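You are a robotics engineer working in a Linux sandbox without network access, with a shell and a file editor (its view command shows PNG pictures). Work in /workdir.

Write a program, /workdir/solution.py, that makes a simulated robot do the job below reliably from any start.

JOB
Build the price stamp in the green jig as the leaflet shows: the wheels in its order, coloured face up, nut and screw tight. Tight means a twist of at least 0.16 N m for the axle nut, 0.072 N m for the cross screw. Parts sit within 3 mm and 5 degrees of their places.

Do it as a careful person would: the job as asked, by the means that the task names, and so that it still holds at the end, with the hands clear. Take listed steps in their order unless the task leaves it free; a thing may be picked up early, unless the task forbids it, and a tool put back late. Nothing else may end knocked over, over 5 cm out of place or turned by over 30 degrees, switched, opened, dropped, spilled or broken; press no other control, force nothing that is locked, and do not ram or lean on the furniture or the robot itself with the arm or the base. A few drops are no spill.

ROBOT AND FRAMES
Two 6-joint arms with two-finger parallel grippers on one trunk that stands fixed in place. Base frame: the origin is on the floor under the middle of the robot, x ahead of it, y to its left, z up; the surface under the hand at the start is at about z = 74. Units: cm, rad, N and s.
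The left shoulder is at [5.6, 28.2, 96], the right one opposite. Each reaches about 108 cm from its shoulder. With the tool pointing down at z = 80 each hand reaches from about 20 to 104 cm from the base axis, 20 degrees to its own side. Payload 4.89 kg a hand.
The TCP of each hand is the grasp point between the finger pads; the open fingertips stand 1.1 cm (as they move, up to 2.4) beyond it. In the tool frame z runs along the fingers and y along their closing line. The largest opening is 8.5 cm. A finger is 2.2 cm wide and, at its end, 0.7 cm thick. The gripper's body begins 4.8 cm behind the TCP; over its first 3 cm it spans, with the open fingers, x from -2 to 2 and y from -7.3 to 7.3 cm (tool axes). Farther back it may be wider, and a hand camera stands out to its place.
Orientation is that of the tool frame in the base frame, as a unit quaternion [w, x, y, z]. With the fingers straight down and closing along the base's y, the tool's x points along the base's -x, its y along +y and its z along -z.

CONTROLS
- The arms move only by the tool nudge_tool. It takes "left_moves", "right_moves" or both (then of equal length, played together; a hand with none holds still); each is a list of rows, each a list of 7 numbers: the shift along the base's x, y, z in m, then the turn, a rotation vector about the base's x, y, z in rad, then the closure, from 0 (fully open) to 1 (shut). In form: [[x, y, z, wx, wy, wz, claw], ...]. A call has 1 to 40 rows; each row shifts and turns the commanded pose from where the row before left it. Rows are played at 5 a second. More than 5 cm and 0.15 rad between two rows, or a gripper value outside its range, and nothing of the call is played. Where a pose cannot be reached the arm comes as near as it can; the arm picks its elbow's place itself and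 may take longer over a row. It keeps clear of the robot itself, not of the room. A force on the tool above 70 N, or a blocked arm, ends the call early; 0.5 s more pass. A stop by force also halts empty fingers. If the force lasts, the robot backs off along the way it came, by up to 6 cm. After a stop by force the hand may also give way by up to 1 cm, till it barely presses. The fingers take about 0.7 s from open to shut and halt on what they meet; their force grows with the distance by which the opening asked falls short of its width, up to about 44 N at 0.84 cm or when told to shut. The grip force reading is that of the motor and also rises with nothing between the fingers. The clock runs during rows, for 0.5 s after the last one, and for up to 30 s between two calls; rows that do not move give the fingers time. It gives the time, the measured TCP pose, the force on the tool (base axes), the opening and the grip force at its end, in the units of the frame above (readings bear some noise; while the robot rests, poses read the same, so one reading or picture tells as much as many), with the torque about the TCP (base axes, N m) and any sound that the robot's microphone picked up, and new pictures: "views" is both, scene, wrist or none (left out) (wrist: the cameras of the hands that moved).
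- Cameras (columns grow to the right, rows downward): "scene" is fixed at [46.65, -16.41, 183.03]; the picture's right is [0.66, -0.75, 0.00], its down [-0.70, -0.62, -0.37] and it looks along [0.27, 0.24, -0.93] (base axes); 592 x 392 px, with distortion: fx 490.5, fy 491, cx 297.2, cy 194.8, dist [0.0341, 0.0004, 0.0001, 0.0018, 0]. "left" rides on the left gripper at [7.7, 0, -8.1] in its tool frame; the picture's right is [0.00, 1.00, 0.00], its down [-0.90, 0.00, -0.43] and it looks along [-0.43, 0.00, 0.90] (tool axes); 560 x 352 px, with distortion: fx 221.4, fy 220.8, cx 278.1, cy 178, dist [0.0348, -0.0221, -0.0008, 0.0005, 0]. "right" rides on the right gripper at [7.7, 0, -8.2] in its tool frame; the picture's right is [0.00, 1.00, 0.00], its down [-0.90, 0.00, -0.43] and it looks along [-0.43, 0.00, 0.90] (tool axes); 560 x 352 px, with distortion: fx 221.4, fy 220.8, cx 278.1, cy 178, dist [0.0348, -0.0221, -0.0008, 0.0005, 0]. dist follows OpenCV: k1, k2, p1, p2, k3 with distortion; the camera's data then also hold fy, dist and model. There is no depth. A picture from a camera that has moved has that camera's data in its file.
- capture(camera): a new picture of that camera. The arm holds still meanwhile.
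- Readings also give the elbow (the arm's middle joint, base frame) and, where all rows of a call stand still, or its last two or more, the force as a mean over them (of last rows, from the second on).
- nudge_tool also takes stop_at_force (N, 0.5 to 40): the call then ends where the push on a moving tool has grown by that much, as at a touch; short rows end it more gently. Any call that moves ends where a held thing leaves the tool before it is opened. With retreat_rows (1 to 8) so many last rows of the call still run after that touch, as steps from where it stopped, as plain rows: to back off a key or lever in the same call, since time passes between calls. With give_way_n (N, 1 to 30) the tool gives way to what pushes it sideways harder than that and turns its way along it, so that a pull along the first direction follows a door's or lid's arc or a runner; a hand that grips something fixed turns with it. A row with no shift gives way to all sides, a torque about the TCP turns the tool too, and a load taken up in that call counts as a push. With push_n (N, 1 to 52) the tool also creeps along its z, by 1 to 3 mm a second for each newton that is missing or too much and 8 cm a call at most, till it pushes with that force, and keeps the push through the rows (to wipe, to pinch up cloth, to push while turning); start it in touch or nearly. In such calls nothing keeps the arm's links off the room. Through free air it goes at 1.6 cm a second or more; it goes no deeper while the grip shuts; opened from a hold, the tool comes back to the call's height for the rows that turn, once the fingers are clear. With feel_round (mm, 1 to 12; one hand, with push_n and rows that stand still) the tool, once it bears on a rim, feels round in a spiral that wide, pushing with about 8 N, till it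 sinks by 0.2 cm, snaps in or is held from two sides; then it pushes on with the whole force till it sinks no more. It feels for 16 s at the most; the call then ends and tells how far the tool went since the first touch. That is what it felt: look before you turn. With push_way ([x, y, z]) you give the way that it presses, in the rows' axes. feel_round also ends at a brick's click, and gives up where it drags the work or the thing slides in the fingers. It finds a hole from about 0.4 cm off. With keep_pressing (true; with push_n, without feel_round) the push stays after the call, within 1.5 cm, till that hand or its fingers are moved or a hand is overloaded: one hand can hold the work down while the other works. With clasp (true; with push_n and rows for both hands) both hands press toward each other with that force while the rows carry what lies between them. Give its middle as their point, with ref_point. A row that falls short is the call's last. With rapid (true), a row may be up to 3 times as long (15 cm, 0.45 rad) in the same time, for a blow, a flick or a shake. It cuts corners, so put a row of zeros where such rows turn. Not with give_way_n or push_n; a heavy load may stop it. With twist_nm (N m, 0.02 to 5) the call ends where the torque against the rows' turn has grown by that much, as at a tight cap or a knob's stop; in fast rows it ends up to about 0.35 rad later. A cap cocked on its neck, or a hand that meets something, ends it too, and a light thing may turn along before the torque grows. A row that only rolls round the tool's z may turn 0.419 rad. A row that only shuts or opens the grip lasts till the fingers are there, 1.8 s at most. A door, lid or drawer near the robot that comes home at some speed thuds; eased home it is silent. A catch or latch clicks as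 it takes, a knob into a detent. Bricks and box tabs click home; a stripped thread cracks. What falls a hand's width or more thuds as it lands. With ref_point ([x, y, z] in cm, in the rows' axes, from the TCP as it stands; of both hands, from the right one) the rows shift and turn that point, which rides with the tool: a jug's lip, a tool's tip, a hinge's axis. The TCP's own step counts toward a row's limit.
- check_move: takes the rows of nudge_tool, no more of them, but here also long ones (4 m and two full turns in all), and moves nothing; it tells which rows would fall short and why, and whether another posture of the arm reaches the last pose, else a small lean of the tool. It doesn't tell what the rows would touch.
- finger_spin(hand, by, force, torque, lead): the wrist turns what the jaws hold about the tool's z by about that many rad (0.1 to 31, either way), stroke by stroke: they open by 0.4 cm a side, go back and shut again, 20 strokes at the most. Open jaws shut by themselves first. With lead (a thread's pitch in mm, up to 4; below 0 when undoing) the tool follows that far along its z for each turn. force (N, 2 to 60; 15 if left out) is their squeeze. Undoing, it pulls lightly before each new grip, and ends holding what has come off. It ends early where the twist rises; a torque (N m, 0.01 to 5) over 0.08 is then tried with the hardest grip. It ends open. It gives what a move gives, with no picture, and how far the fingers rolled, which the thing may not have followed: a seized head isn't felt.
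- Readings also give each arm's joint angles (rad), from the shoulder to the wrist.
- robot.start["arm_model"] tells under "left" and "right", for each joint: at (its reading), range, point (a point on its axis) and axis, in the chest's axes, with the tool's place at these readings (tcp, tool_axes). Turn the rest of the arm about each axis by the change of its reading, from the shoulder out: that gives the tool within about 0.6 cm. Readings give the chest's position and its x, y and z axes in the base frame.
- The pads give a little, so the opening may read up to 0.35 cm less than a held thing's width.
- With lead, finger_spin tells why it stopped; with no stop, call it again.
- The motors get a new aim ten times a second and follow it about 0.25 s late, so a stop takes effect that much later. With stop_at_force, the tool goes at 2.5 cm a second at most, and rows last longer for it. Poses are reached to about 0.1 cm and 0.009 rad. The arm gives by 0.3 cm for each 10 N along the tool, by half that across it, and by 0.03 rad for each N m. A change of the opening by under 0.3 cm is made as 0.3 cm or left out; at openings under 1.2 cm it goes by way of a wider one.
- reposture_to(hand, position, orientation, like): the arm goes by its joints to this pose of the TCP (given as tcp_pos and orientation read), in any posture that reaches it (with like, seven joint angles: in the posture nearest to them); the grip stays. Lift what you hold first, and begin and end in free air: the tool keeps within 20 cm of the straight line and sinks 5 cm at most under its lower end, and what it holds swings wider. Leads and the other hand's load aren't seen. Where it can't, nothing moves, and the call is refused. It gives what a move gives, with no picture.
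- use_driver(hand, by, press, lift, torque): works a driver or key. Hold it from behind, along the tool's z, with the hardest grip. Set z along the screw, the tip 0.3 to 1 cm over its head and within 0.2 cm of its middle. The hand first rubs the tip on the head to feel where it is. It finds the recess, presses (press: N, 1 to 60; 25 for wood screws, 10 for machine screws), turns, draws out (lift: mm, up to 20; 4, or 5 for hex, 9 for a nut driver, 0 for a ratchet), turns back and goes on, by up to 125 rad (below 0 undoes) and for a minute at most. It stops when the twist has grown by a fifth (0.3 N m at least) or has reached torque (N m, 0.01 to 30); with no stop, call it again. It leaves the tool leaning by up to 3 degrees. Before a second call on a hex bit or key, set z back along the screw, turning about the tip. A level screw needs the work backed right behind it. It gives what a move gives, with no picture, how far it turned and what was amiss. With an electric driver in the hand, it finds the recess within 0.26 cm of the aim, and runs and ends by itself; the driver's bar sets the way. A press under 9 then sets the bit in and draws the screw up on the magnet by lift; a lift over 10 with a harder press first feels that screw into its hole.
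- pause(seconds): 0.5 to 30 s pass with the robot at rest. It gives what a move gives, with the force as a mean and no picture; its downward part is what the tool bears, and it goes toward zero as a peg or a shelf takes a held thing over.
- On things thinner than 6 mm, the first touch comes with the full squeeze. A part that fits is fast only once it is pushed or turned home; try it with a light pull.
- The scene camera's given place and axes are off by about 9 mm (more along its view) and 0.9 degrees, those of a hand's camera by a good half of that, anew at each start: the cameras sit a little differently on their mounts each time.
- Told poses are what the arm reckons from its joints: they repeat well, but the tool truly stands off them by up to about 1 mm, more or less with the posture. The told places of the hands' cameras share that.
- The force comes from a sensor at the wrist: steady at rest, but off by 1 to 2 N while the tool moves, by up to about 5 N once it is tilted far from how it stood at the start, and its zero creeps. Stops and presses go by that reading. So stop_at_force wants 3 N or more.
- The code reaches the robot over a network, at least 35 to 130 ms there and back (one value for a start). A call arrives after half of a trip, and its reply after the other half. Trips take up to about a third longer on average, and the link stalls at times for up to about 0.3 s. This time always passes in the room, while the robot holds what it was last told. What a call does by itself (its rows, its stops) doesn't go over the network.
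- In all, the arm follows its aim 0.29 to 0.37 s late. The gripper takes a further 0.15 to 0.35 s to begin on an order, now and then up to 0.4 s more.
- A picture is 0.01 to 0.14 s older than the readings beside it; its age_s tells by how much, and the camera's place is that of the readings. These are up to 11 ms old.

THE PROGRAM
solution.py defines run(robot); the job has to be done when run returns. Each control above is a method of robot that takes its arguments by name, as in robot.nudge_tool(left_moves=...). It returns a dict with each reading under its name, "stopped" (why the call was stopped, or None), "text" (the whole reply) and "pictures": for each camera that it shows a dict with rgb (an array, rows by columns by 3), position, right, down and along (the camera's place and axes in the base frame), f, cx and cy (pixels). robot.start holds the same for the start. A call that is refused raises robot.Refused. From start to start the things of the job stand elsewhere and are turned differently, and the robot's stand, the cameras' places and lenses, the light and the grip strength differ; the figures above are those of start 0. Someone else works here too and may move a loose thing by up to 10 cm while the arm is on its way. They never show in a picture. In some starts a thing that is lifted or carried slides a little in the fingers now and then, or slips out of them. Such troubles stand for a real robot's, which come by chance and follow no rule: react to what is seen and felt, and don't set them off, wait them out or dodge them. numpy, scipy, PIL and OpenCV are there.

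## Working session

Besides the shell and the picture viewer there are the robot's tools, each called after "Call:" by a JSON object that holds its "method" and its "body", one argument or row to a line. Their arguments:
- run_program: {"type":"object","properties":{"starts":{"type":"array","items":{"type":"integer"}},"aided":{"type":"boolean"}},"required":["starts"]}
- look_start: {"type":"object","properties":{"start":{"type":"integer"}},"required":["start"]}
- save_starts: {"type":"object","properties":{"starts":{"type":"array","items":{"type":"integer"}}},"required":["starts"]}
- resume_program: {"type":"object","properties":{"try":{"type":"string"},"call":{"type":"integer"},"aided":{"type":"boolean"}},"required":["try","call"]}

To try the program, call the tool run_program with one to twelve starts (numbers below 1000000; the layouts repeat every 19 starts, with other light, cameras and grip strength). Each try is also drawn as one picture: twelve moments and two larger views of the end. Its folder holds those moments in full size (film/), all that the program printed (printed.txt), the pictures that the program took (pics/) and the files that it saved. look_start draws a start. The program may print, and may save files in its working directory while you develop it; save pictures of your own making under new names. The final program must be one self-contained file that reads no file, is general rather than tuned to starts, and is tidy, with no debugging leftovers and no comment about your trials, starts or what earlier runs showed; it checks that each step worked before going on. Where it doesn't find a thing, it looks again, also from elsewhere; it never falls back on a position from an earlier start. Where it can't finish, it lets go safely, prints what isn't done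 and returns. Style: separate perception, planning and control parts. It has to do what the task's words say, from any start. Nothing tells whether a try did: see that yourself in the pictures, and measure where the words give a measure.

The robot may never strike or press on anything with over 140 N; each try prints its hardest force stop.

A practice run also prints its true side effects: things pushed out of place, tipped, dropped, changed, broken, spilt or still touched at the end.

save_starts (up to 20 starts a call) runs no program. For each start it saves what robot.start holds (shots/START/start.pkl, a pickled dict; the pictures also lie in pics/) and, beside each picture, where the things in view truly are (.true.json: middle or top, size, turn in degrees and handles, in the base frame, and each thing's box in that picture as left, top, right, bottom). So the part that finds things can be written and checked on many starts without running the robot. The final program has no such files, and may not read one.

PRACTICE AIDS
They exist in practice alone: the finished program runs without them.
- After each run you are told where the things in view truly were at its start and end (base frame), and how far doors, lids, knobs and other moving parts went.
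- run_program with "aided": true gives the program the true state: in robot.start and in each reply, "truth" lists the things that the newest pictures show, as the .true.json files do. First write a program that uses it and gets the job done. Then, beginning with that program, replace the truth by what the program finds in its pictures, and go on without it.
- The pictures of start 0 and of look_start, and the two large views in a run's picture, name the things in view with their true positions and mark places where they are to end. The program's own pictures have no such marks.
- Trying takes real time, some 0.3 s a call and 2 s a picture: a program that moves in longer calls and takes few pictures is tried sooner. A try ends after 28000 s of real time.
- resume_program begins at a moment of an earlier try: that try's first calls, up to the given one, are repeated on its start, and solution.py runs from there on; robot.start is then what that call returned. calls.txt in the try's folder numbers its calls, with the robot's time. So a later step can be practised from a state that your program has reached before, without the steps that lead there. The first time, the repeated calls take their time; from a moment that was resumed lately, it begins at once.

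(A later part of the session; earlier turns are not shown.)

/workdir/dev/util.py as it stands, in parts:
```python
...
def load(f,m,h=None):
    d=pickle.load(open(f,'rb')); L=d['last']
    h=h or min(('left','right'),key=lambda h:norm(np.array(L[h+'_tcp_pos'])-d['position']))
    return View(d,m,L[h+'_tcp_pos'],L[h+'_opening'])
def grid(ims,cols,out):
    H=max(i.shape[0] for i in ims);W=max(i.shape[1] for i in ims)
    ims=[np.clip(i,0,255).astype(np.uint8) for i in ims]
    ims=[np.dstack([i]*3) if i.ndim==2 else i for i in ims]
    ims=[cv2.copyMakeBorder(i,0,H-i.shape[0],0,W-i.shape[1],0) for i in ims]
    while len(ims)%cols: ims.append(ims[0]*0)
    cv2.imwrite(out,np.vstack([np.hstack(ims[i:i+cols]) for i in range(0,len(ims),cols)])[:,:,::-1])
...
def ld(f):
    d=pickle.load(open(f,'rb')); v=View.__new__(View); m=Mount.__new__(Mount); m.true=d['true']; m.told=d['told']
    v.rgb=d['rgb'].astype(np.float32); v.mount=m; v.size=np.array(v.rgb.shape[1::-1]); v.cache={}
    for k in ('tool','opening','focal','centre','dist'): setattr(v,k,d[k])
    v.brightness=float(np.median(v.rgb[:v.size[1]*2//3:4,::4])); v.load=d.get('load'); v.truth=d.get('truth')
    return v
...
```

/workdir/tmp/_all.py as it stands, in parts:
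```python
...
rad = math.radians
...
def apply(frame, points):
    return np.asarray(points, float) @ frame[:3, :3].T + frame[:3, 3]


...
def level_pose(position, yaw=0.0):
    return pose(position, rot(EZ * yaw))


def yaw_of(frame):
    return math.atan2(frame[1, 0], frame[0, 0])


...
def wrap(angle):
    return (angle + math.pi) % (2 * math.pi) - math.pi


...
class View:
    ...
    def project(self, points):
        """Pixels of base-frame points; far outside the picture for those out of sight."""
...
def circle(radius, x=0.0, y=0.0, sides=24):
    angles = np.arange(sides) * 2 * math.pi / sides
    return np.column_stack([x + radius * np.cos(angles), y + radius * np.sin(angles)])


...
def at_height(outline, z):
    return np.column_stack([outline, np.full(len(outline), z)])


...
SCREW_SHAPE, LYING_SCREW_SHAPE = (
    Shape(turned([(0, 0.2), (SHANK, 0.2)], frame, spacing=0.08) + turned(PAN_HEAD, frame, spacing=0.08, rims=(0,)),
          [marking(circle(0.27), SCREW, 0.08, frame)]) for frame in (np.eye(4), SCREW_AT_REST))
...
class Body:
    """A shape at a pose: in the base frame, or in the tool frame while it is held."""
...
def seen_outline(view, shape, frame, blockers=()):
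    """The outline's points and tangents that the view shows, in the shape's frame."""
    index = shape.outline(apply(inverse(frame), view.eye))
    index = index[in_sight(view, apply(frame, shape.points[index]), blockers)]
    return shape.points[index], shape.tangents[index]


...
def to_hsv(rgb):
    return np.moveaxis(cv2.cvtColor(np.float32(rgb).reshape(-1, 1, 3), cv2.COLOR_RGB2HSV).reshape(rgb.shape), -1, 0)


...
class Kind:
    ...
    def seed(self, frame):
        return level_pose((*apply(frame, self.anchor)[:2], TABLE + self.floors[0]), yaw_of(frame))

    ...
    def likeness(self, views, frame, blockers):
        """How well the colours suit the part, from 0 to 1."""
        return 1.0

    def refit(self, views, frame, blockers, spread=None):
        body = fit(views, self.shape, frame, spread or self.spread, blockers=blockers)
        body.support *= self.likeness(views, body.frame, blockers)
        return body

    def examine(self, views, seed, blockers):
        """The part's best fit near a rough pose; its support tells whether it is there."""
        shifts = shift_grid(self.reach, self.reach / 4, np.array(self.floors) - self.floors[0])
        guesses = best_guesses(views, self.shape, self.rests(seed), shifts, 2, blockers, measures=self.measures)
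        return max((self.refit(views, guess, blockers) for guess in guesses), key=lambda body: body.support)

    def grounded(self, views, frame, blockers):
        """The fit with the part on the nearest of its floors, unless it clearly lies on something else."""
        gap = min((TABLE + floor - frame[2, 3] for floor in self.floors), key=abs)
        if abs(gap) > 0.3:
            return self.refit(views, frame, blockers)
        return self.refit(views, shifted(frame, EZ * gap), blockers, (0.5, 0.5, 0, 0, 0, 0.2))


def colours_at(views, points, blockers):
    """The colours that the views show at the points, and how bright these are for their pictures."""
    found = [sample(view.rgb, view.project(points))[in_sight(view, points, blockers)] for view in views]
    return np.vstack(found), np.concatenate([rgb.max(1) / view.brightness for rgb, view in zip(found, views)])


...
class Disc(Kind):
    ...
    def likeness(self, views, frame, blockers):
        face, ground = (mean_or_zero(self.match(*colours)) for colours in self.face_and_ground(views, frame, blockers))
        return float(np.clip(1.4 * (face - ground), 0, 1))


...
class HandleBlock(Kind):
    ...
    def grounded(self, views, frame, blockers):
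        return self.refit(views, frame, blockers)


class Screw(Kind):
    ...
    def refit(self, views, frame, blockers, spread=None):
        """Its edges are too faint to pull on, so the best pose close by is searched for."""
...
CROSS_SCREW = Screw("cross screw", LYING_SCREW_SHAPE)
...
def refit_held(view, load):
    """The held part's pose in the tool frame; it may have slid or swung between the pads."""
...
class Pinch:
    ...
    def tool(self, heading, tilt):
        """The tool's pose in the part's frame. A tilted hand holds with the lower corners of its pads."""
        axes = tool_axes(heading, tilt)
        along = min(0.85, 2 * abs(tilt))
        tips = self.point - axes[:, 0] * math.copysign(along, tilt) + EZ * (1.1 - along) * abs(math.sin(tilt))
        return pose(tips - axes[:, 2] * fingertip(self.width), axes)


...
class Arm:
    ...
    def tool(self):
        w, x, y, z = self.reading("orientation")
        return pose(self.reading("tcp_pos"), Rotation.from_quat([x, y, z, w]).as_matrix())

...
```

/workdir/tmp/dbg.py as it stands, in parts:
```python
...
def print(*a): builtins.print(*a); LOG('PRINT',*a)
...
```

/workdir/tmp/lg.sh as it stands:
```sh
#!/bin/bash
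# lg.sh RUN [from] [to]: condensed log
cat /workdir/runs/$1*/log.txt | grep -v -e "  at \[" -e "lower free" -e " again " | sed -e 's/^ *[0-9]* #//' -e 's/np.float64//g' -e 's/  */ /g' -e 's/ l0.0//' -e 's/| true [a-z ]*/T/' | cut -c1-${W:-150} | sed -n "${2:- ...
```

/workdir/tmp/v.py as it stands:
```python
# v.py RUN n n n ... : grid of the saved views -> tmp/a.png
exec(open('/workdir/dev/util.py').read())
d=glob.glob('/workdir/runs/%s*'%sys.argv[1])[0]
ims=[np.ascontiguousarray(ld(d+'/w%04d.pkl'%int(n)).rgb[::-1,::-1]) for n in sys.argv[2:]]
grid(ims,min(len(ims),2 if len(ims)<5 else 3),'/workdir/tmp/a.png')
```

View /workdir/tmp/a.png

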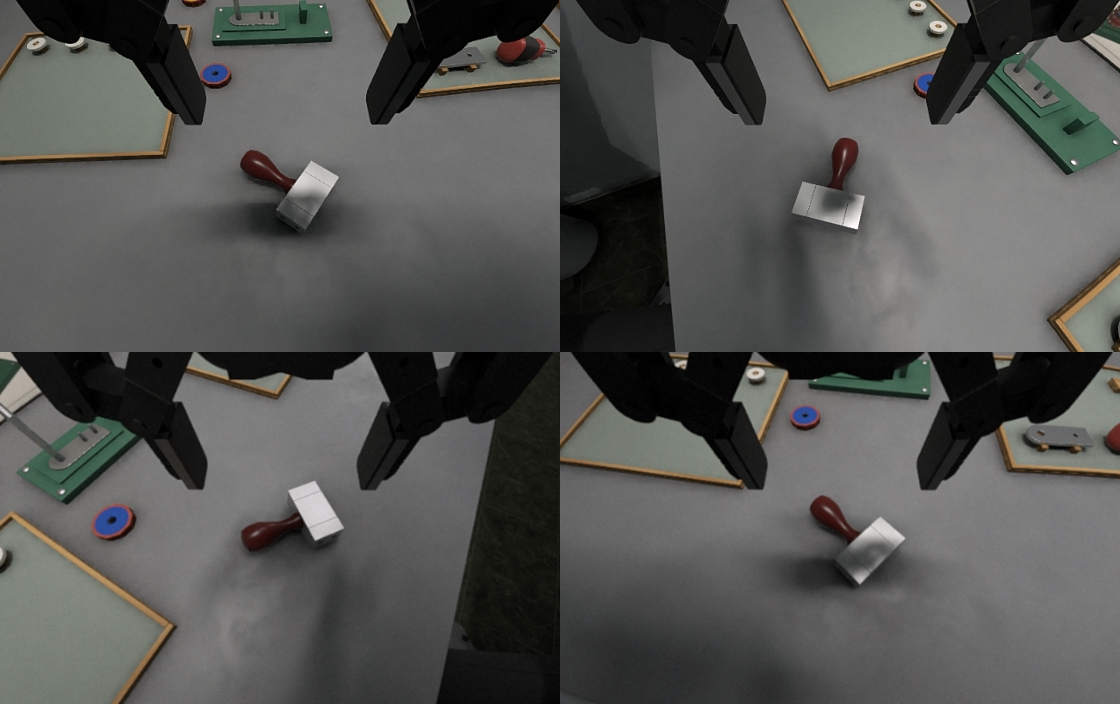

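```bash
cd /workdir; head -30 tmp/t50.py | cut -c1-220; cat > tmp/t60.py <<'E'
exec(open('/workdir/dev/util.py').read())
import re
K=CROSS_SCREW
ims=[]
for run in sorted(glob.glob('/workdir/runs/03[16]_start*')):
    L=open(run+'/log.txt').read().split('\n')
    seen=None
    for l in L:
        m=re.search(r'seen cross screw \[(.*?)\] y(\S+) l\S+ s(\S+) \[(\d+), (\d+)\] \| true (\w+ \w+) \[(.*?)\]',l)
        if m: seen=m
        elif ' seen ' in l: seen=None
        a=re.search(r'#(\d+)\s+again \[(.*?)\] s(\S+)',l)
        if a and seen:
            p=np.array(seen.group(1).split(),float); y=float(seen.group(2)); vs=[ld(run+'/w%04d.pkl'%int(n)) for n in seen.groups()[3:5]]
            v=ld(run+'/w%04d.pkl'%int(a.group(1))); F=level_pose(p,rad(y))
            one=K.refit([v],F,[]); al=K.grounded(vs+[v],K.examine(vs+[v],K.seed(F),[]).frame,[])
            print(os.path.basename(run)[4:],a.group(1),p,y,'old',a.group(3),'| one',np.round((one.frame-F)[:2,3],2),'%.0f s%.2f lk%.2f'%(np.degrees(wrap(yaw_of(one.frame)-rad(y))),one.support,K.likeness([v],one.frame,[])),'| all',np.round((al.frame-F)[:3,3],2),'%.0f s%.2f'%(np.degrees(wrap(yaw_of(al.frame)-rad(y))),al.support),'T',seen.group(7),flush=True)
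E
export OMP_NUM_THREADS=1 OPENBLAS_NUM_THREADS=1; time python3 tmp/t60.py
```

```text
exec(open('/workdir/dev/util.py').read())
import re,collections
class Rec: pass
_G=globals()
class _U(pickle.Unpickler):
    def persistent_load(s,k): return None if k=='ROBOT' else WHEELS[k[1]] if isinstance(k,tuple) else _G[k]
    def find_class(s,m,n):
        return _G[n] if n in _G and isinstance(_G[n],type) and not m.startswith(('numpy','builtins','scipy')) else super().find_class(m,n)
out=collections.defaultdict(list)
for run in sys.argv[1:]:
    log=open(run+'/log.txt').read().split('\n')
    last=None
    for l in log:
        m=re.search(r'check .*\[(\d+), (\d+)\]',l)
        if m: last=m.groups()
        m=re.search(r'#(\d+) STEP ([a-z ]+)',l)
        if m and last and 'aside' not in l and 'screw' not in l:
            b=_U(open(run+'/ck%04d.pkl'%int(m.group(1)),'rb')).load()
            st=b.steps[0]; vs=[ld(run+'/w%04d.pkl'%int(n)) for n in last]
            part=Body(st.kind.shape,b.plate@pose(st.seat))
            bl=b.room.blockers()
            r=refit_placed(vs,part,st.ledges[0],bl)
            o=offset_between(part.frame,r.frame)
            out[st.kind.name.split()[-1]].append((r.support,np.hypot(*o[:2]),o[2],st.kind.likeness(vs,r.frame,bl)))
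for k,v in out.items():
    print(k); print(np.array(sorted(v,reverse=True)[:8]))
start40 765 [ 93.01 -16.62  74.  ] 172.0 old 0.70 | one [-0.12 -0.16] 4 s0.71 lk1.00 | all [-0.  0.  0.] -3 s0.72 T 93.0, -16.5, 74.4
start40 784 [ 93.77 -16.36  74.  ] 176.0 old 0.66 | one [-0.08 -0.16] -4 s0.69 lk1.00 | all [-0.  0.  0.] -4 s0.70 T 93.7, -16.2, 74.3
start40 806 [54.77  7.47 74.  ] 109.0 old 0.39 | one [0.16 0.16] 4 s0.67 lk1.00 | all [0.15 0.19 0.  ] 4 s0.69 T 55.0, 7.6, 74.3
start52 611 [ 63.21 -40.15  74.5 ] 57.0 old 0.62 | one [ 0.04 -0.08] -0 s0.67 lk1.00 | all [ 0.   -0.04  0.  ] -4 s0.72 T 63.3, -40.2, 74.8
start52 636 [62.87 -0.66 74.  ] 124.0 old 0.43 | one [0.   0.16] -8 s0.67 lk1.00 | all [ 0.    0.11 -0.  ] 0 s0.65 T 63.0, -0.5, 74.3
start53 608 [67.71  0.29 74.  ] 124.0 old 0.62 | one [-0.08  0.  ] 4 s0.58 lk1.00 | all [-0.04  0.   -0.  ] 3 s0.71 T 67.8, 0.3, 74.4
start53 634 [57.75  2.44 74.  ] 157.0 old 0.62 | one [0.   0.04] 0 s0.67 lk1.00 | all [0.   0.04 0.  ] 1 s0.68 T 57.8, 2.5, 74.3
start54 653 [ 67.33 -21.73  74.5 ] -109.0 old 0.90 | one [ 0.04 -0.08] -0 s0.68 lk1.00 | all [-0.   -0.04  0.  ] -0 s0.83 T 67.4, -21.8, 74.8
start54 675 [ 67.32 -21.81  74.5 ] -112.0 old 0.78 | one [ 0.04 -0.04] 4 s0.75 lk1.00 | all [ 0.04 -0.04  0.  ] 3 s0.73 T 67.4, -21.8, 74.8
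start55 692 [ 77.04 -49.09  74.  ] 161.0 old 0.64 | one [0.   0.04] -8 s0.67 lk1.00 | all [ 0. -0.  0.] -4 s0.69 T 77.1, -49.0, 74.3
start56 589 [ 84.9 -40.9  74. ] -90.0 old 0.71 | one [ 0.12 -0.12] 4 s0.72 lk1.00 | all [0.   0.04 0.  ] 0 s0.58 T 84.9, -41.0, 74.4
start56 614 [ 84.84 -41.08  74.  ] -94.0 old 0.55 | one [0.   0.08] 4 s0.48 lk1.00 | all [0.04 0.   0.  ] 4 s0.65 T 84.9, -41.2, 74.3
start58 826 [ 59.04 -32.08  74.  ] -104.0 old 0.38 | one [ 0.12 -0.16] -4 s0.62 lk1.00 | all [ 0.07 -0.12 -0.  ] -9 s0.66 T 59.2, -32.3, 74.3
start59 659 [ 93.16 -16.72  74.  ] 169.0 old 0.66 | one [-0.12 -0.16] -4 s0.57 lk0.79 | all [-0.07  0.07 -0.  ] -1 s0.64 T 93.0, -16.5, 74.4
start59 678 [ 93.92 -16.69  74.5 ] 177.0 old 0.62 | one [ 0.08 -0.16] 0 s0.45 lk0.77 | all [ 0.15  0.11 -0.5 ] -8 s0.74 T 93.9, -16.4, 74.3
start59 697 [ 94.48 -16.13  74.5 ] 176.0 old 0.46 | one [ 0.12 -0.16] 0 s0.18 lk0.34 | all [ 0.15  0.08 -0.5 ] -4 s0.72 T 94.5, -15.8, 74.3
start59 716 [ 95.24 -15.61  74.  ] 172.0 old 0.54 | one [-0.16 -0.16] 8 s0.26 lk0.44 | all [-0.08  0.04  0.  ] -3 s0.72 T 95.0, -15.4, 74.3
start59 735 [ 96.16 -15.31  74.  ] 173.0 old 0.64 | one [-0.08 -0.16] -4 s0.50 lk0.77 | all [-0.07  0.04  0.  ] -1 s0.73 T 96.0, -15.1, 74.3
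start60 665 [ 67.04 -27.79  74.5 ] 11.0 old 0.63 | one [ 0.08 -0.04] -0 s0.68 lk1.00 | all [0.04 0.   0.  ] -0 s0.83 T 67.1, -27.8, 74.8
start61 650 [ 90.44 -24.91  74.  ] 19.0 old 0.46 | one [ 0.16 -0.16] -0 s0.55 lk1.00 | all [ 0.04 -0.12  0.  ] 0 s0.60 T 90.6, -24.9, 74.4
start61 676 [ 76.93 -12.25  74.  ] -161.0 old 0.54 | one [0. 0.] 0 s0.66 lk1.00 | all [ 0. -0.  0.] 0 s0.70 T 76.8, -12.1, 74.8
start61 694 [ 77.01 -12.21  74.  ] -161.0 old 0.53 | one [0.16 0.16] 4 s0.39 lk1.00 | all [0. 0. 0.] -4 s0.60 T 76.8, -12.1, 74.8
start61 713 [ 76.97 -12.29  74.  ] -169.0 old 0.57 | one [0.08 0.08] 8 s0.56 lk1.00 | all [0.04 0.04 0.  ] 4 s0.66 T 76.8, -12.1, 74.8
start61 729 [ 76.97 -12.25  74.  ] -161.0 old 0.43 | one [0.   0.04] -4 s0.58 lk1.00 | all [0.04 0.   0.  ] -1 s0.66 T 76.8, -12.1, 74.8
start61 745 [ 77.01 -12.25  74.  ] -161.0 old 0.51 | one [-0.04  0.08] -8 s0.66 lk1.00 | all [-0.04  0.04  0.  ] -4 s0.66 T 76.8, -12.1, 74.8
start61 764 [ 76.97 -12.25  74.  ] -162.0 old 0.55 | one [0.08 0.08] -0 s0.56 lk1.00 | all [0.04 0.04 0.  ] -0 s0.66 T 76.8, -12.1, 74.8
start61 780 [ 76.78 -12.36  74.5 ] -176.0 old 0.46 | one [0.   0.12] 8 s0.58 lk1.00 | all [ 0.23  0.11 -0.5 ] 11 s0.67 T 76.8, -12.1, 74.8
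start62 592 [ 77.88 -29.94  74.  ] 136.0 old 0.57 | one [-0.16 -0.04] -8 s0.68 lk1.00 | all [-0.11 -0.04  0.  ] -8 s0.70 T 77.9, -29.9, 74.4
start63 722 [ 66.41 -46.95  74.  ] 45.0 old 0.26 | one [ 0.16 -0.04] -4 s0.62 lk1.00 | all [ 0.19 -0.    0.  ] -4 s0.64 T 66.5, -47.1, 74.3
start63 738 [ 66.37 -46.95  74.  ] 38.0 old 0.39 | one [0.16 0.04] -8 s0.62 lk1.00 | all [ 0.04 -0.04 -0.  ] -8 s0.62 T 66.5, -47.1, 74.3
start63 777 [48.25 -3.88 74.  ] 162.0 old 0.65 | one [ 0.16 -0.04] 4 s0.48 lk1.00 | all [ 0.04  0.01 -0.  ] 4 s0.55 T 48.2, -3.8, 74.3
start63 815 [50.   -2.51 74.  ] -179.0 old 0.29 | one [-0.16  0.12] -0 s0.65 lk1.00 | all [0.08 0.04 0.  ] 3 s0.56 T 49.9, -2.4, 74.3
start63 830 [49.96 -2.51 74.  ] -176.0 old 0.43 | one [-0.12  0.08] -4 s0.62 lk1.00 | all [0.08 0.04 0.  ] 0 s0.49 T 49.9, -2.4, 74.3
start64 622 [ 61.78 -45.02  74.  ] 7.0 old 0.59 | one [ 0.16 -0.08] 0 s0.72 lk1.00 | all [ 0.04  0.   -0.  ] -0 s0.71 T 61.9, -45.0, 74.3
start64 665 [61.66 -7.62 74.  ] 124.0 old 0.48 | one [-0.04 -0.12] -8 s0.63 lk1.00 | all [-0.03 -0.    0.  ] -3 s0.68 T 61.7, -7.7, 74.3
start65 663 [ 60.41 -20.38  74.5 ] 38.0 old 0.48 | one [0.16 0.08] 0 s0.78 lk1.00 | all [ 0.04  0.   -0.  ] -1 s0.72 T 60.5, -20.3, 74.8
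start65 688 [ 60.4  -20.31  74.5 ] 37.0 old 0.60 | one [0.16 0.04] 0 s0.75 lk1.00 | all [ 0.04  0.   -0.  ] 1 s0.71 T 60.5, -20.3, 74.8
start65 713 [ 60.49 -20.09  74.5 ] 30.0 old 0.57 | one [0.16 0.  ] -0 s0.77 lk1.00 | all [ 0.04  0.   -0.  ] 0 s0.72 T 60.6, -20.1, 74.8
start66 664 [ 87.41 -15.3   74.  ] -108.0 old 0.72 | one [-0.   -0.08] 8 s0.56 lk1.00 | all [ 0.  0. -0.] 0 s0.66 T 87.4, -15.3, 74.4
start66 689 [57.75 -0.58 74.  ] 116.0 old 0.48 | one [0.08 0.16] -0 s0.72 lk1.00 | all [0.04 0.04 0.  ] 1 s0.69 T 57.8, -0.5, 74.3
start67 604 [ 56.95 -19.31  74.5 ] 67.0 old 0.54 | one [0.16 0.04] 4 s0.77 lk1.00 | all [ 0.07  0.04 -0.  ] -0 s0.78 T 57.0, -19.3, 74.8
start67 629 [ 56.43 -19.31  74.5 ] 79.0 old 0.52 | one [0.16 0.04] -8 s0.75 lk1.00 | all [ 0.11  0.04 -0.  ] -8 s0.77 T 56.6, -19.3, 74.8
start68 629 [ 69.88 -23.9   74.5 ] 75.0 old 0.79 | one [-0. -0.] -4 s0.39 lk0.55 | all [ 0. -0. -0.] 0 s0.73 T 69.9, -23.9, 74.8
start68 654 [54.65 12.59 74.  ] 112.0 old 0.04 | one [-0.16  0.04] 8 s0.03 lk0.13 | all [ 0. -0.  0.] -0 s0.41 T 54.8, 12.6, 74.3
start68 673 [52.67 19.96 74.  ] 108.0 old 0.68 | one [ 0.08 -0.04] 0 s0.67 lk1.00 | all [ 0.03 -0.04  0.  ] -0 s0.61 T 52.8, 19.9, 74.3
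start68 695 [52.58 20.04 74.  ] 109.0 old 0.60 | one [0.04 0.04] -4 s0.71 lk1.00 | all [ 0. -0.  0.] 0 s0.66 T 52.6, 20.0, 74.3
start68 717 [52.51 20.04 74.  ] 113.0 old 0.67 | one [0.04 0.08] -8 s0.64 lk1.00 | all [ 0.04  0.04 -0.  ] -4 s0.63 T 52.6, 20.1, 74.3
real	2m15.130s
user	1m44.753s
sys	0m1.002s
```

```bash
cd /workdir; W=170 tmp/lg.sh 036_start61 | awk '$1>=636' | grep -v -e "stamp \[" -e " spin " | cut -c1-150; echo;  W=170 tmp/lg.sh 036_start68 | awk '$1>=618 && $1<725' | grep -v -e "stamp \[" -e " spin " | cut -c1-150; python3 tmp/v.py 036_start61 668 676 694 780
```

```text
637 survey (93, (0, 0)) [614, 616, 618, 620, 622, 624, 627, 629, 631, 633, 635, 637]
637 leads cross screw 12 [([90.0, -25.0], np.float32(0.36)), ([67.0, -28.0], np.float32(0.13)), ([68.0, -29.0], np.float32(0.1)), ([67.0, -31.0], np.f
644 seen cross screw [ 90.44 -24.91 74. ] y19.0 s0.65 [641, 644] T[90.6, -24.9, 74.4] y-159.0 l79
644 grasp right [ 91.09 -24.68 76.42] h19 t0 w 0.87 STAGE leeway 3.03 285 0.0s
651 lower touch [ 91.11 -24.7 76.4 ] over last -0.02 op 1.81
652 shut right 0.92 gf 42.6
653 lay at [57.43 5.09 76.41] h120 t0 0.6s
654 STOP nudge_tool stopped in row 11 (right hand): the held thing left the tool; the commanded pose is now the measured one
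654 PRINT cross screw: it slipped out of the fingers; trying again
661 leads cross screw 2 [([77.0, -12.0], np.float32(0.5)), ([67.0, -32.0], np.float32(0.23)), ([69.0, -27.0], np.float32(0.12)), ([80.0, -19.0], np.fl
667 seen cross screw [ 76.93 -12.25 74. ] y-161.0 s0.72 [664, 667] T[76.8, -12.1, 74.8] y-73.0 l80
667 grasp right [ 77.08 -12.67 76.41] h-71 t0 w 1.81 STAGE leeway 0.65 710 0.4s
677 lower touch [ 77.08 -12.71 76.85] over last 0.44 op 2.96
686 seen cross screw [ 77.01 -12.21 74. ] y-161.0 s0.71 [683, 686] T[76.8, -12.1, 74.8] y-73.0 l80
686 grasp right [ 76.43 -12.41 76.57] h19 t10 w 0.87 STAGE leeway 0.13 748 0.8s
695 lower touch [ 76.41 -12.42 77.07] over last 0.50 op 1.81
704 seen cross screw [ 76.97 -12.29 74. ] y-169.0 s0.67 [701, 704] T[76.8, -12.1, 74.8] y-73.0 l80
704 grasp right [ 77.84 -12.12 76.41] h11 t0 w 0.4 direct leeway -0.01 673 0.6s
714 lower touch [ 77.82 -12.13 76.91] over last 0.50 op 1.51
723 seen cross screw [ 76.97 -12.25 74. ] y-161.0 s0.70 [720, 723] T[76.8, -12.1, 74.8] y-73.0 l80
723 grasp right [ 77.81 -11.96 76.41] h19 t0 w 0.4 direct leeway -0.21 716 0.9s
730 lower touch [ 77.83 -11.95 76.92] over last 0.51 op 1.47
739 seen cross screw [ 77.01 -12.25 74. ] y-161.0 s0.74 [736, 739] T[76.8, -12.1, 74.8] y-73.0 l80
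739 grasp right [ 77.85 -11.96 76.41] h19 t0 w 0.4 direct leeway -0.35 744 0.7s
746 lower touch [ 77.88 -11.96 76.91] over last 0.50 op 1.47
755 seen cross screw [ 76.97 -12.25 74. ] y-162.0 s0.72 [752, 755] T[76.8, -12.1, 74.8] y-73.0 l80
755 grasp right [ 77.81 -11.97 76.41] h18 t0 w 0.4 direct leeway -0.35 729 1.0s
765 lower touch [ 77.8 -12.04 76.91] over last 0.50 op 1.51
774 seen cross screw [ 76.78 -12.36 74.5 ] y-176.0 s0.71 [771, 774] T[76.8, -12.1, 74.8] y-73.0 l80
774 grasp right [ 77.66 -12.29 76.91] h4 t0 w 0.4 direct leeway -0.01 566 0.5s
781 lower touch [ 77.68 -12.3 76.91] over last 0.00 op 1.55
782 shut right 0.4 gf 38.5
785 held 785 [-0.02 0.04 -0. ] [0. 0. 0.] s0.75
794 shut left 0.88 gf 42.8
802 held 802 [ 0.14 -0.01 0. ] [-0. -0. -0.] s0.59
802 goal [75.04 4.18 84.95] h2 t0 seat [74.9 4.18 81.13] y91.6
807 lower touch [75.01 4.17 84.88] over last -0.07 op 0.88
815 STOP finger_spin the twist at the wrist rose to the torque asked for
817 STEP screwdriver 
817 leads screwdriver 12 [([67.0, -28.0], 0.65), ([75.0, 11.0], 0.25), ([76.0, 1.0], 0.0), ([77.0, -2.0], 0.0)] 13s
824 seen screwdriver [ 67.23 -27.58 74.5 ] y87.9 l1.3 s0.77 [822, 824] T[67.3, -27.5, 76.1] y-90.0 l0
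824 grasp right [ 67.22 -27.87 77.31] h-92 t1 w 2.95 direct leeway 1.14 336 0.1s
835 shut right 2.92 gf 42.9
838 held 838 [0.1 0.03 0.01] [ 0.39 0.86 -1.27] s0.66
847 shut left 3.13 gf 42.3
854 held 854 [0.13 0.16 0. ] [-1.25 0.46 -2.28] s0.73
854 goal [74.96 4.2 91.48] h1 t1 seat [74.78 4.18 82.91] y94.2
859 STOP use_driver the twist has grown
859 driver [74.8, 4.25, 90.79] [-0.4, -0.6, 1.6] [0.14, 0.0, -0.04] op 3.13 turned: 0.035 / stopped: the twist has grown
862 held 862 [ 0. -0. 0.] [-0.09 0.01 -1.39] s0.78
869 shut right 2.88 gf 42.4
874 held 874 [-0.05 0.05 0.01] [ 0.13 -1.32 -0.13] s0.75
877 STOP nudge_tool stopped in row 11 (right hand): the held thing left the tool; the commanded pose is now the measured one
877 PRINT screwdriver: it slipped out of the fingers; trying again
884 leads screwdriver 2 [([67.0, -29.0], 0.71), ([73.0, -0.0], 0.0)] 3s
888 seen screwdriver [ 66.71 -28.79 74.5 ] y89.9 l0.6 s0.66 [886, 888] T[66.7, -28.7, 76.1] y-92.0 l22
888 grasp right [ 66.71 -29.12 77.3 ] h-90 t1 w 2.95 direct leeway 0.43 536 0.0s
898 shut right 2.92 gf 42.4
900 held 900 [0.08 0.04 0.01] [-0.29 0.58 0.07] s0.63
903 lower touch [ 67.33 -27.98 77.38] over last 0.03 op 2.92
911 check [74.77 4.09 75.21] y-93.5 l1.4 off [ 0.01 -0.17 -0.14] s0.67 [909, 911] T[74.6, 1.1, 78.5] y-94.0 l0
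911 cover [74.92 8.34 81.52] y-91.1 l2.0 s0.54 T[74.8, 6.1, 81.8] y-92.0 l0
919 shut left 2.79 gf 42.9
927 check [74.84 4.17 75.37] y-91.7 l0.2 off [-0.06 -0.09 0.02] s0.89 [925, 927] T[74.8, 1.1, 78.5] y-91.0 l0
927 cover [74.74 8.42 81.58] y-89.2 l0.4 s0.91 T[74.8, 6.2, 81.8] y-89.0 l0
927 PRINT The stamp is built.

620 seen cross screw [ 69.88 -23.9 74.5 ] y75.0 s0.79 [617, 620] T[69.9, -23.9, 74.8] y-48.0 l80
620 grasp right [ 69.44 -23.78 76.91] h-15 t0 w 1.81 STAGE leeway 0.18 817 0.5s
630 lower touch [ 69.36 -23.78 76.86] over last -0.05 op 2.91
631 shut right 1.83 gf 29.8
632 lay at [54.3 12.28 76.43] h30 t0 0.6s
635 lower touch [54.29 12.29 76.43] over last -0.00 op 1.83
644 seen cross screw [54.65 12.59 74. ] y112.0 s0.67 [641, 644] T[54.8, 12.6, 74.3] y-3.0 l80
644 grasp right [54.98 11.77 76.41] h-68 t0 w 0.4 direct leeway 5.73 0 0.0s
654 PRINT cross screw: it is no longer where it was seen; trying again
661 seen cross screw [55.37 12.89 74.5 ] y83.0 s0.02 [658, 661] T[52.8, 19.9, 74.3] y-12.0 l80
661 leads cross screw 1 [([53.0, 20.0], np.float32(0.67)), ([52.0, 16.0], np.float32(0.02))] 1s
667 seen cross screw [52.67 19.96 74. ] y108.0 s0.61 [664, 667] T[52.8, 19.9, 74.3] y-12.0 l80
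667 grasp right [52.94 19.12 76.41] h-72 t0 w 0.4 direct leeway 4.50 30 0.0s
674 lower touch [52.93 19.06 76.45] over last 0.04 op 1.52
675 shut right 0.4 gf 26.4
676 STOP nudge_tool stopped in row 4 (right hand): the held thing left the tool; the commanded pose is now the measured one
676 PRINT cross screw: it slipped out of the fingers; trying again
682 leads cross screw 2 [([53.0, 20.0], np.float32(0.84))] 2s
688 seen cross screw [52.58 20.04 74. ] y109.0 s0.65 [685, 688] T[52.6, 20.0, 74.3] y-15.0 l80
688 grasp right [52.87 19.21 76.41] h-71 t0 w 0.4 direct leeway 4.46 36 0.0s
696 lower touch [52.88 19.24 76.44] over last 0.03 op 1.49
697 shut right 0.4 gf 25.7
698 STOP nudge_tool stopped in row 4 (right hand): the held thing left the tool; the commanded pose is now the measured one
698 PRINT cross screw: it slipped out of the fingers; trying again
704 leads cross screw 2 [([53.0, 20.0], np.float32(0.83))] 2s
710 seen cross screw [52.51 20.04 74. ] y113.0 s0.68 [707, 710] T[52.6, 20.1, 74.3] y-122.0 l80
710 grasp right [52.85 19.23 76.41] h-67 t0 w 0.4 direct leeway 4.20 36 0.1s
718 lower touch [52.86 19.23 76.45] over last 0.04 op 1.49
719 shut right 0.37 gf 26.2
722 held 722 [ 0.04 0.03 -0. ] [-0. 0. -0.] s0.59Traceback (most recent call last):
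  File "/workdir/tmp/v.py", line 4, in <module>
    ims=[np.ascontiguousarray(ld(d+'/w%04d.pkl'%int(n)).rgb[::-1,::-1]) for n in sys.argv[2:]]
                              ~~^^^^^^^^^^^^^^^^^^^^^^^
  File "<string>", line 42, in ld
FileNotFoundError: [Errno 2] No such file or directory: '/workdir/runs/036_start61/w0668.pkl'
```

View /workdir/tmp/a.png

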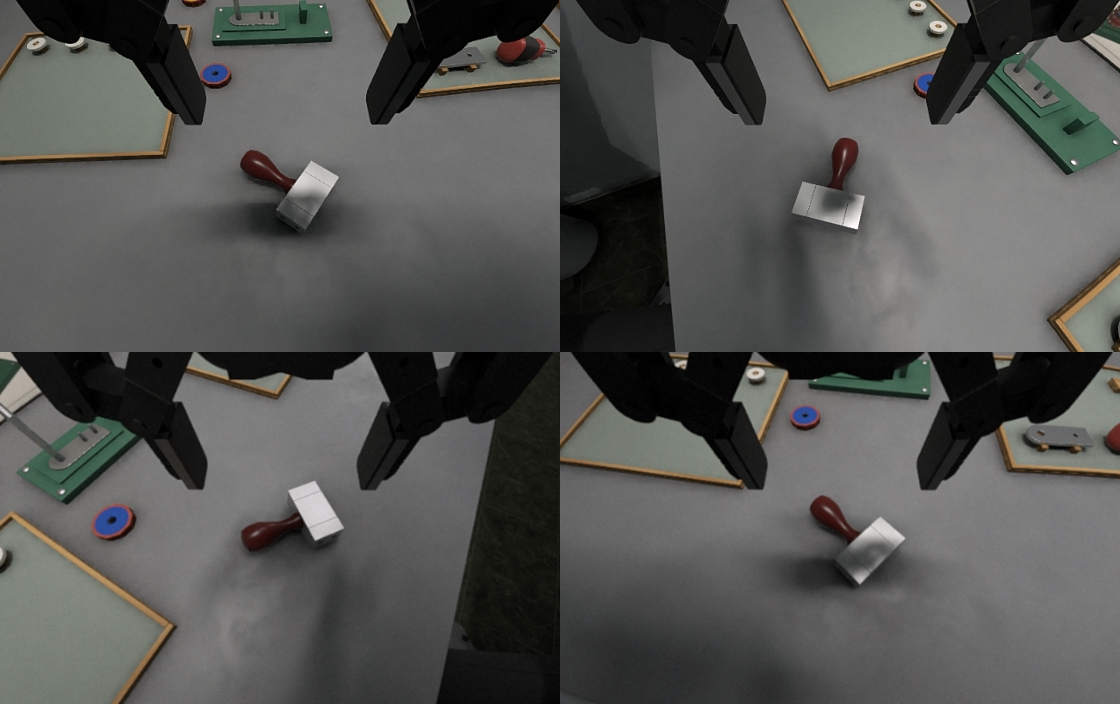

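```bash
cd /workdir; cat > tmp/t61.py <<'E'
exec(open('/workdir/dev/util.py').read())
import re
out={0:[],1:[]}
for run in sorted(glob.glob('/workdir/runs/0[23][1689]_start*')):
    if not os.path.exists(run+'/log.txt'): continue
    for l in open(run+'/log.txt'):
        m=re.search(r'seen cross screw \[(.*?)\] y(\S+) l\S+ s(\S+) \[(\d+), (\d+)\] \| true cross screw \[(.*?)\]',l)
        if not m or float(m.group(3))<0.45: continue
        p=np.array(m.group(1).split(),float); T=np.array(m.group(6).split(','),float)
        try: vs=[ld(run+'/w%04d.pkl'%int(n)) for n in m.groups()[3:5]]
        except Exception: continue
        pts=at_height(np.vstack([circle(1.3,*p[:2]),circle(1.8,*p[:2])]),p[2])
        rgb,_=colours_at(vs,pts,[])
        rgb=rgb[to_hsv(rgb)[1]<0.25]
        g=np.median(np.log(rgb[:,1]+5)-np.log(rgb[:,[0,2]]+5).mean(1))
        out[int(T[2]>74.55)].append((round(float(g),3),os.path.basename(run)[9:]))
for k in out: print(k,sorted(out[k]))
E
export OMP_NUM_THREADS=1 OPENBLAS_NUM_THREADS=1; time python3 tmp/t61.py;  python3 tmp/v.py 036_start61 664 667 676 694
```

```text
0 [(-0.01, '53'), (-0.009, '55'), (-0.009, '64'), (-0.008, '53'), (-0.008, '63'), (-0.006, '39'), (-0.006, '45'), (-0.006, '49'), (-0.006, '63'), (-0.005, '2'), (-0.005, '41'), (-0.005, '41'), (-0.005, '49'), (-0.005, '56'), (-0.005, '58'), (-0.005, '62'), (-0.005, '63'), (-0.005, '63'), (-0.004, '2'), (-0.004, '43'), (-0.004, '56'), (-0.003, '2'), (-0.003, '40'), (-0.003, '44'), (-0.003, '47'), (-0.003, '47'), (-0.003, '52'), (-0.003, '59'), (-0.003, '59'), (-0.003, '59'), (-0.003, '59'), (-0.003, '64'), (-0.002, '41'), (-0.002, '47'), (-0.002, '59'), (-0.002, '63'), (-0.001, '40'), (-0.001, '47'), (-0.001, '47'), (-0.001, '47'), (-0.001, '59'), (0.0, '47'), (-0.0, '47'), (0.0, '59'),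 (0.0, '59'), (-0.0, '59'), (0.001, '40'), (0.001, '42'), (0.001, '47'), (0.001, '47'), (0.001, '47'), (0.001, '47'), (0.001, '59'), (0.001, '59'), (0.001, '59'), (0.001, '61'), (0.002, '47'), (0.002, '59'), (0.002, '59'), (0.002, '68'), (0.003, '42'), (0.003, '47'), (0.004, '68'), (0.004, '68'), (0.005, '68'), (0.008, '66'), (0.01, '66')]
1 [(0.041, '65'), (0.042, '65'), (0.043, '51'), (0.043, '65'), (0.045, '51'), (0.046, '51'), (0.05, '49'), (0.051, '49'), (0.052, '41'), (0.053, '41'), (0.053, '54'), (0.053, '60'), (0.054, '54'), (0.055, '48'), (0.055, '67'), (0.056, '68'), (0.057, '67'), (0.059, '50'), (0.059, '50'), (0.061, '46'), (0.061, '46'), (0.061, '52'), (0.061, '61'), (0.062, '46'), (0.062, '61'), (0.062, '61'), (0.062, '61'), (0.062, '61'), (0.065, '61'), (0.066, '61')]
real	0m3.359s
user	0m2.116s
sys	0m0.331s
```

View /workdir/tmp/a.png

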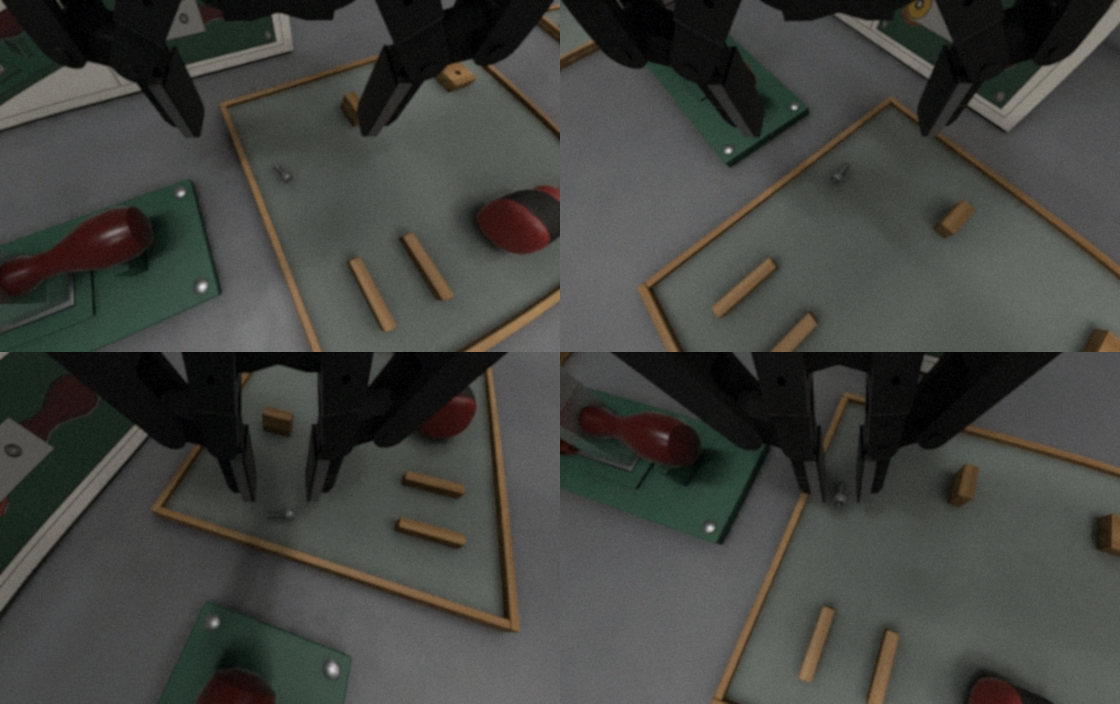

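```bash
cd /workdir; cat > tmp/t62.py <<'E'
exec(open('/workdir/dev/util.py').read())
ims=[]
for run,n in [('036_start63',743),('036_start63',782),('036_start63',835),('036_start61',785),('036_start68',722)]:
    v=ld('/workdir/runs/%s/w%04d.pkl'%(run,n)); L=Body(LYING_SCREW_SHAPE,v.load); r=refit_held(v,L)
    print(run,n,v.load[:3,3],(r.frame-L.frame)[:3,3],r.support,v.opening)
    c=v.project(apply(v.tool@L.frame,(0,0,0.4)))
    k=7; im=cv2.warpAffine(v.rgb*2.0,np.array([[k,0,150-k*c[0]],[0,k,200-k*c[1]]]),(300,400),flags=cv2.INTER_CUBIC); im=np.clip(im,0,255).astype(np.uint8); im2=im.copy()
    p,_=seen_outline(v,r.shape,v.tool@r.frame)
    for q in (v.project(apply(v.tool@r.frame,p))-c)*k+(150,200): cv2.circle(im2,tuple(np.round(q).astype(int).tolist()),1,(255,0,255),-1)
    ims.append(np.vstack([im[::-1,::-1],im2[::-1,::-1]]))
grid(ims,5,'/workdir/tmp/a.png')
E
python3 tmp/t62.py; sed -n '/#74[3-9] /p;/#75[0-4] /p;/#78[2-9] /p;/#79[0-2] /p;/#83[5-9] /p;/#84[0-4] /p' runs/036_start63/log.txt | cut -c1-170; sed -n 744,756p runs/036_start63/calls.txt;  sed -n 836,846p runs/036_start63/calls.txt
```

```text
036_start63 743 [0.896 0.002 2.438] [0.228 0.021 0.   ] 0.4926862418651581 0.38
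036_start63 782 [ 0.892 -0.001  2.449] [0.229 0.056 0.   ] 0.4178612530231476 0.38
036_start63 835 [0.857 0.    2.45 ] [ 0.188  0.049 -0.   ] 0.4344634413719177 0.38
036_start61 785 [0.898 0.005 2.4  ] [-0.019  0.041 -0.   ] 0.6865839958190918 0.4
036_start68 722 [ 0.883 -0.005  2.45 ] [ 0.034  0.031 -0.   ] 0.5894877314567566 0.37
  1701 #743   held 743 [0.23 0.02 0.  ] [ 0.  0. -0.] s0.47
  1717 #751   at [45.79 -6.36 90.38] h-0 t35
  1718 #752    STOP nudge_tool stopped in row 1 (left hand): the held thing left the tool; the commanded pose is now the measured one
  1718 #752   shut left 0.0 gf 32.4
  1722 #754 PRINT cross screw: the fingers did not shut on the part as planned; trying again
  1722 #754  lay at [50.9  -2.56 76.44] h0 t0 0.5s
  1783 #782   held 782 [0.23 0.06 0.  ] [ 0. -0. -0.] s0.44
  1797 #789   at [45.84 -6.39 90.4 ] h0 t35
  1800 #790    STOP nudge_tool stopped in row 3 (left hand): the held thing left the tool; the commanded pose is now the measured one
  1800 #790   shut left 0.0 gf 35.4
  1804 #792 PRINT cross screw: the fingers did not shut on the part as planned; trying again
  1804 #792  lay at [50.91 -2.61 76.45] h-0 t0 1.1s
  1901 #835   held 835 [ 0.19  0.05 -0.  ] [ 0.  0. -0.] s0.46
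  1915 #842   at [45.78 -6.29 90.33] h-0 t35
  1917 #843   shut left 0.88 gf 43.9
744 1703.1 s nudge_tool
745 1706.2 s nudge_tool
746 1709.4 s nudge_tool
747 1710.5 s nudge_tool
748 1711.6 s nudge_tool
749 1712.8 s nudge_tool
750 1713.9 s nudge_tool
751 1716.7 s nudge_tool
752 1718.5 s nudge_tool
753 1720.4 s nudge_tool
754 1722.4 s nudge_tool
755 1726.1 s nudge_tool
756 1729.5 s nudge_tool
836 1904.3 s nudge_tool
837 1907.5 s nudge_tool
838 1908.6 s nudge_tool
839 1909.8 s nudge_tool
840 1910.9 s nudge_tool
841 1912.0 s nudge_tool
842 1914.8 s nudge_tool
843 1916.7 s nudge_tool
844 1918.5 s nudge_tool
845 1921.0 s nudge_tool
846 1922.4 s nudge_tool
```

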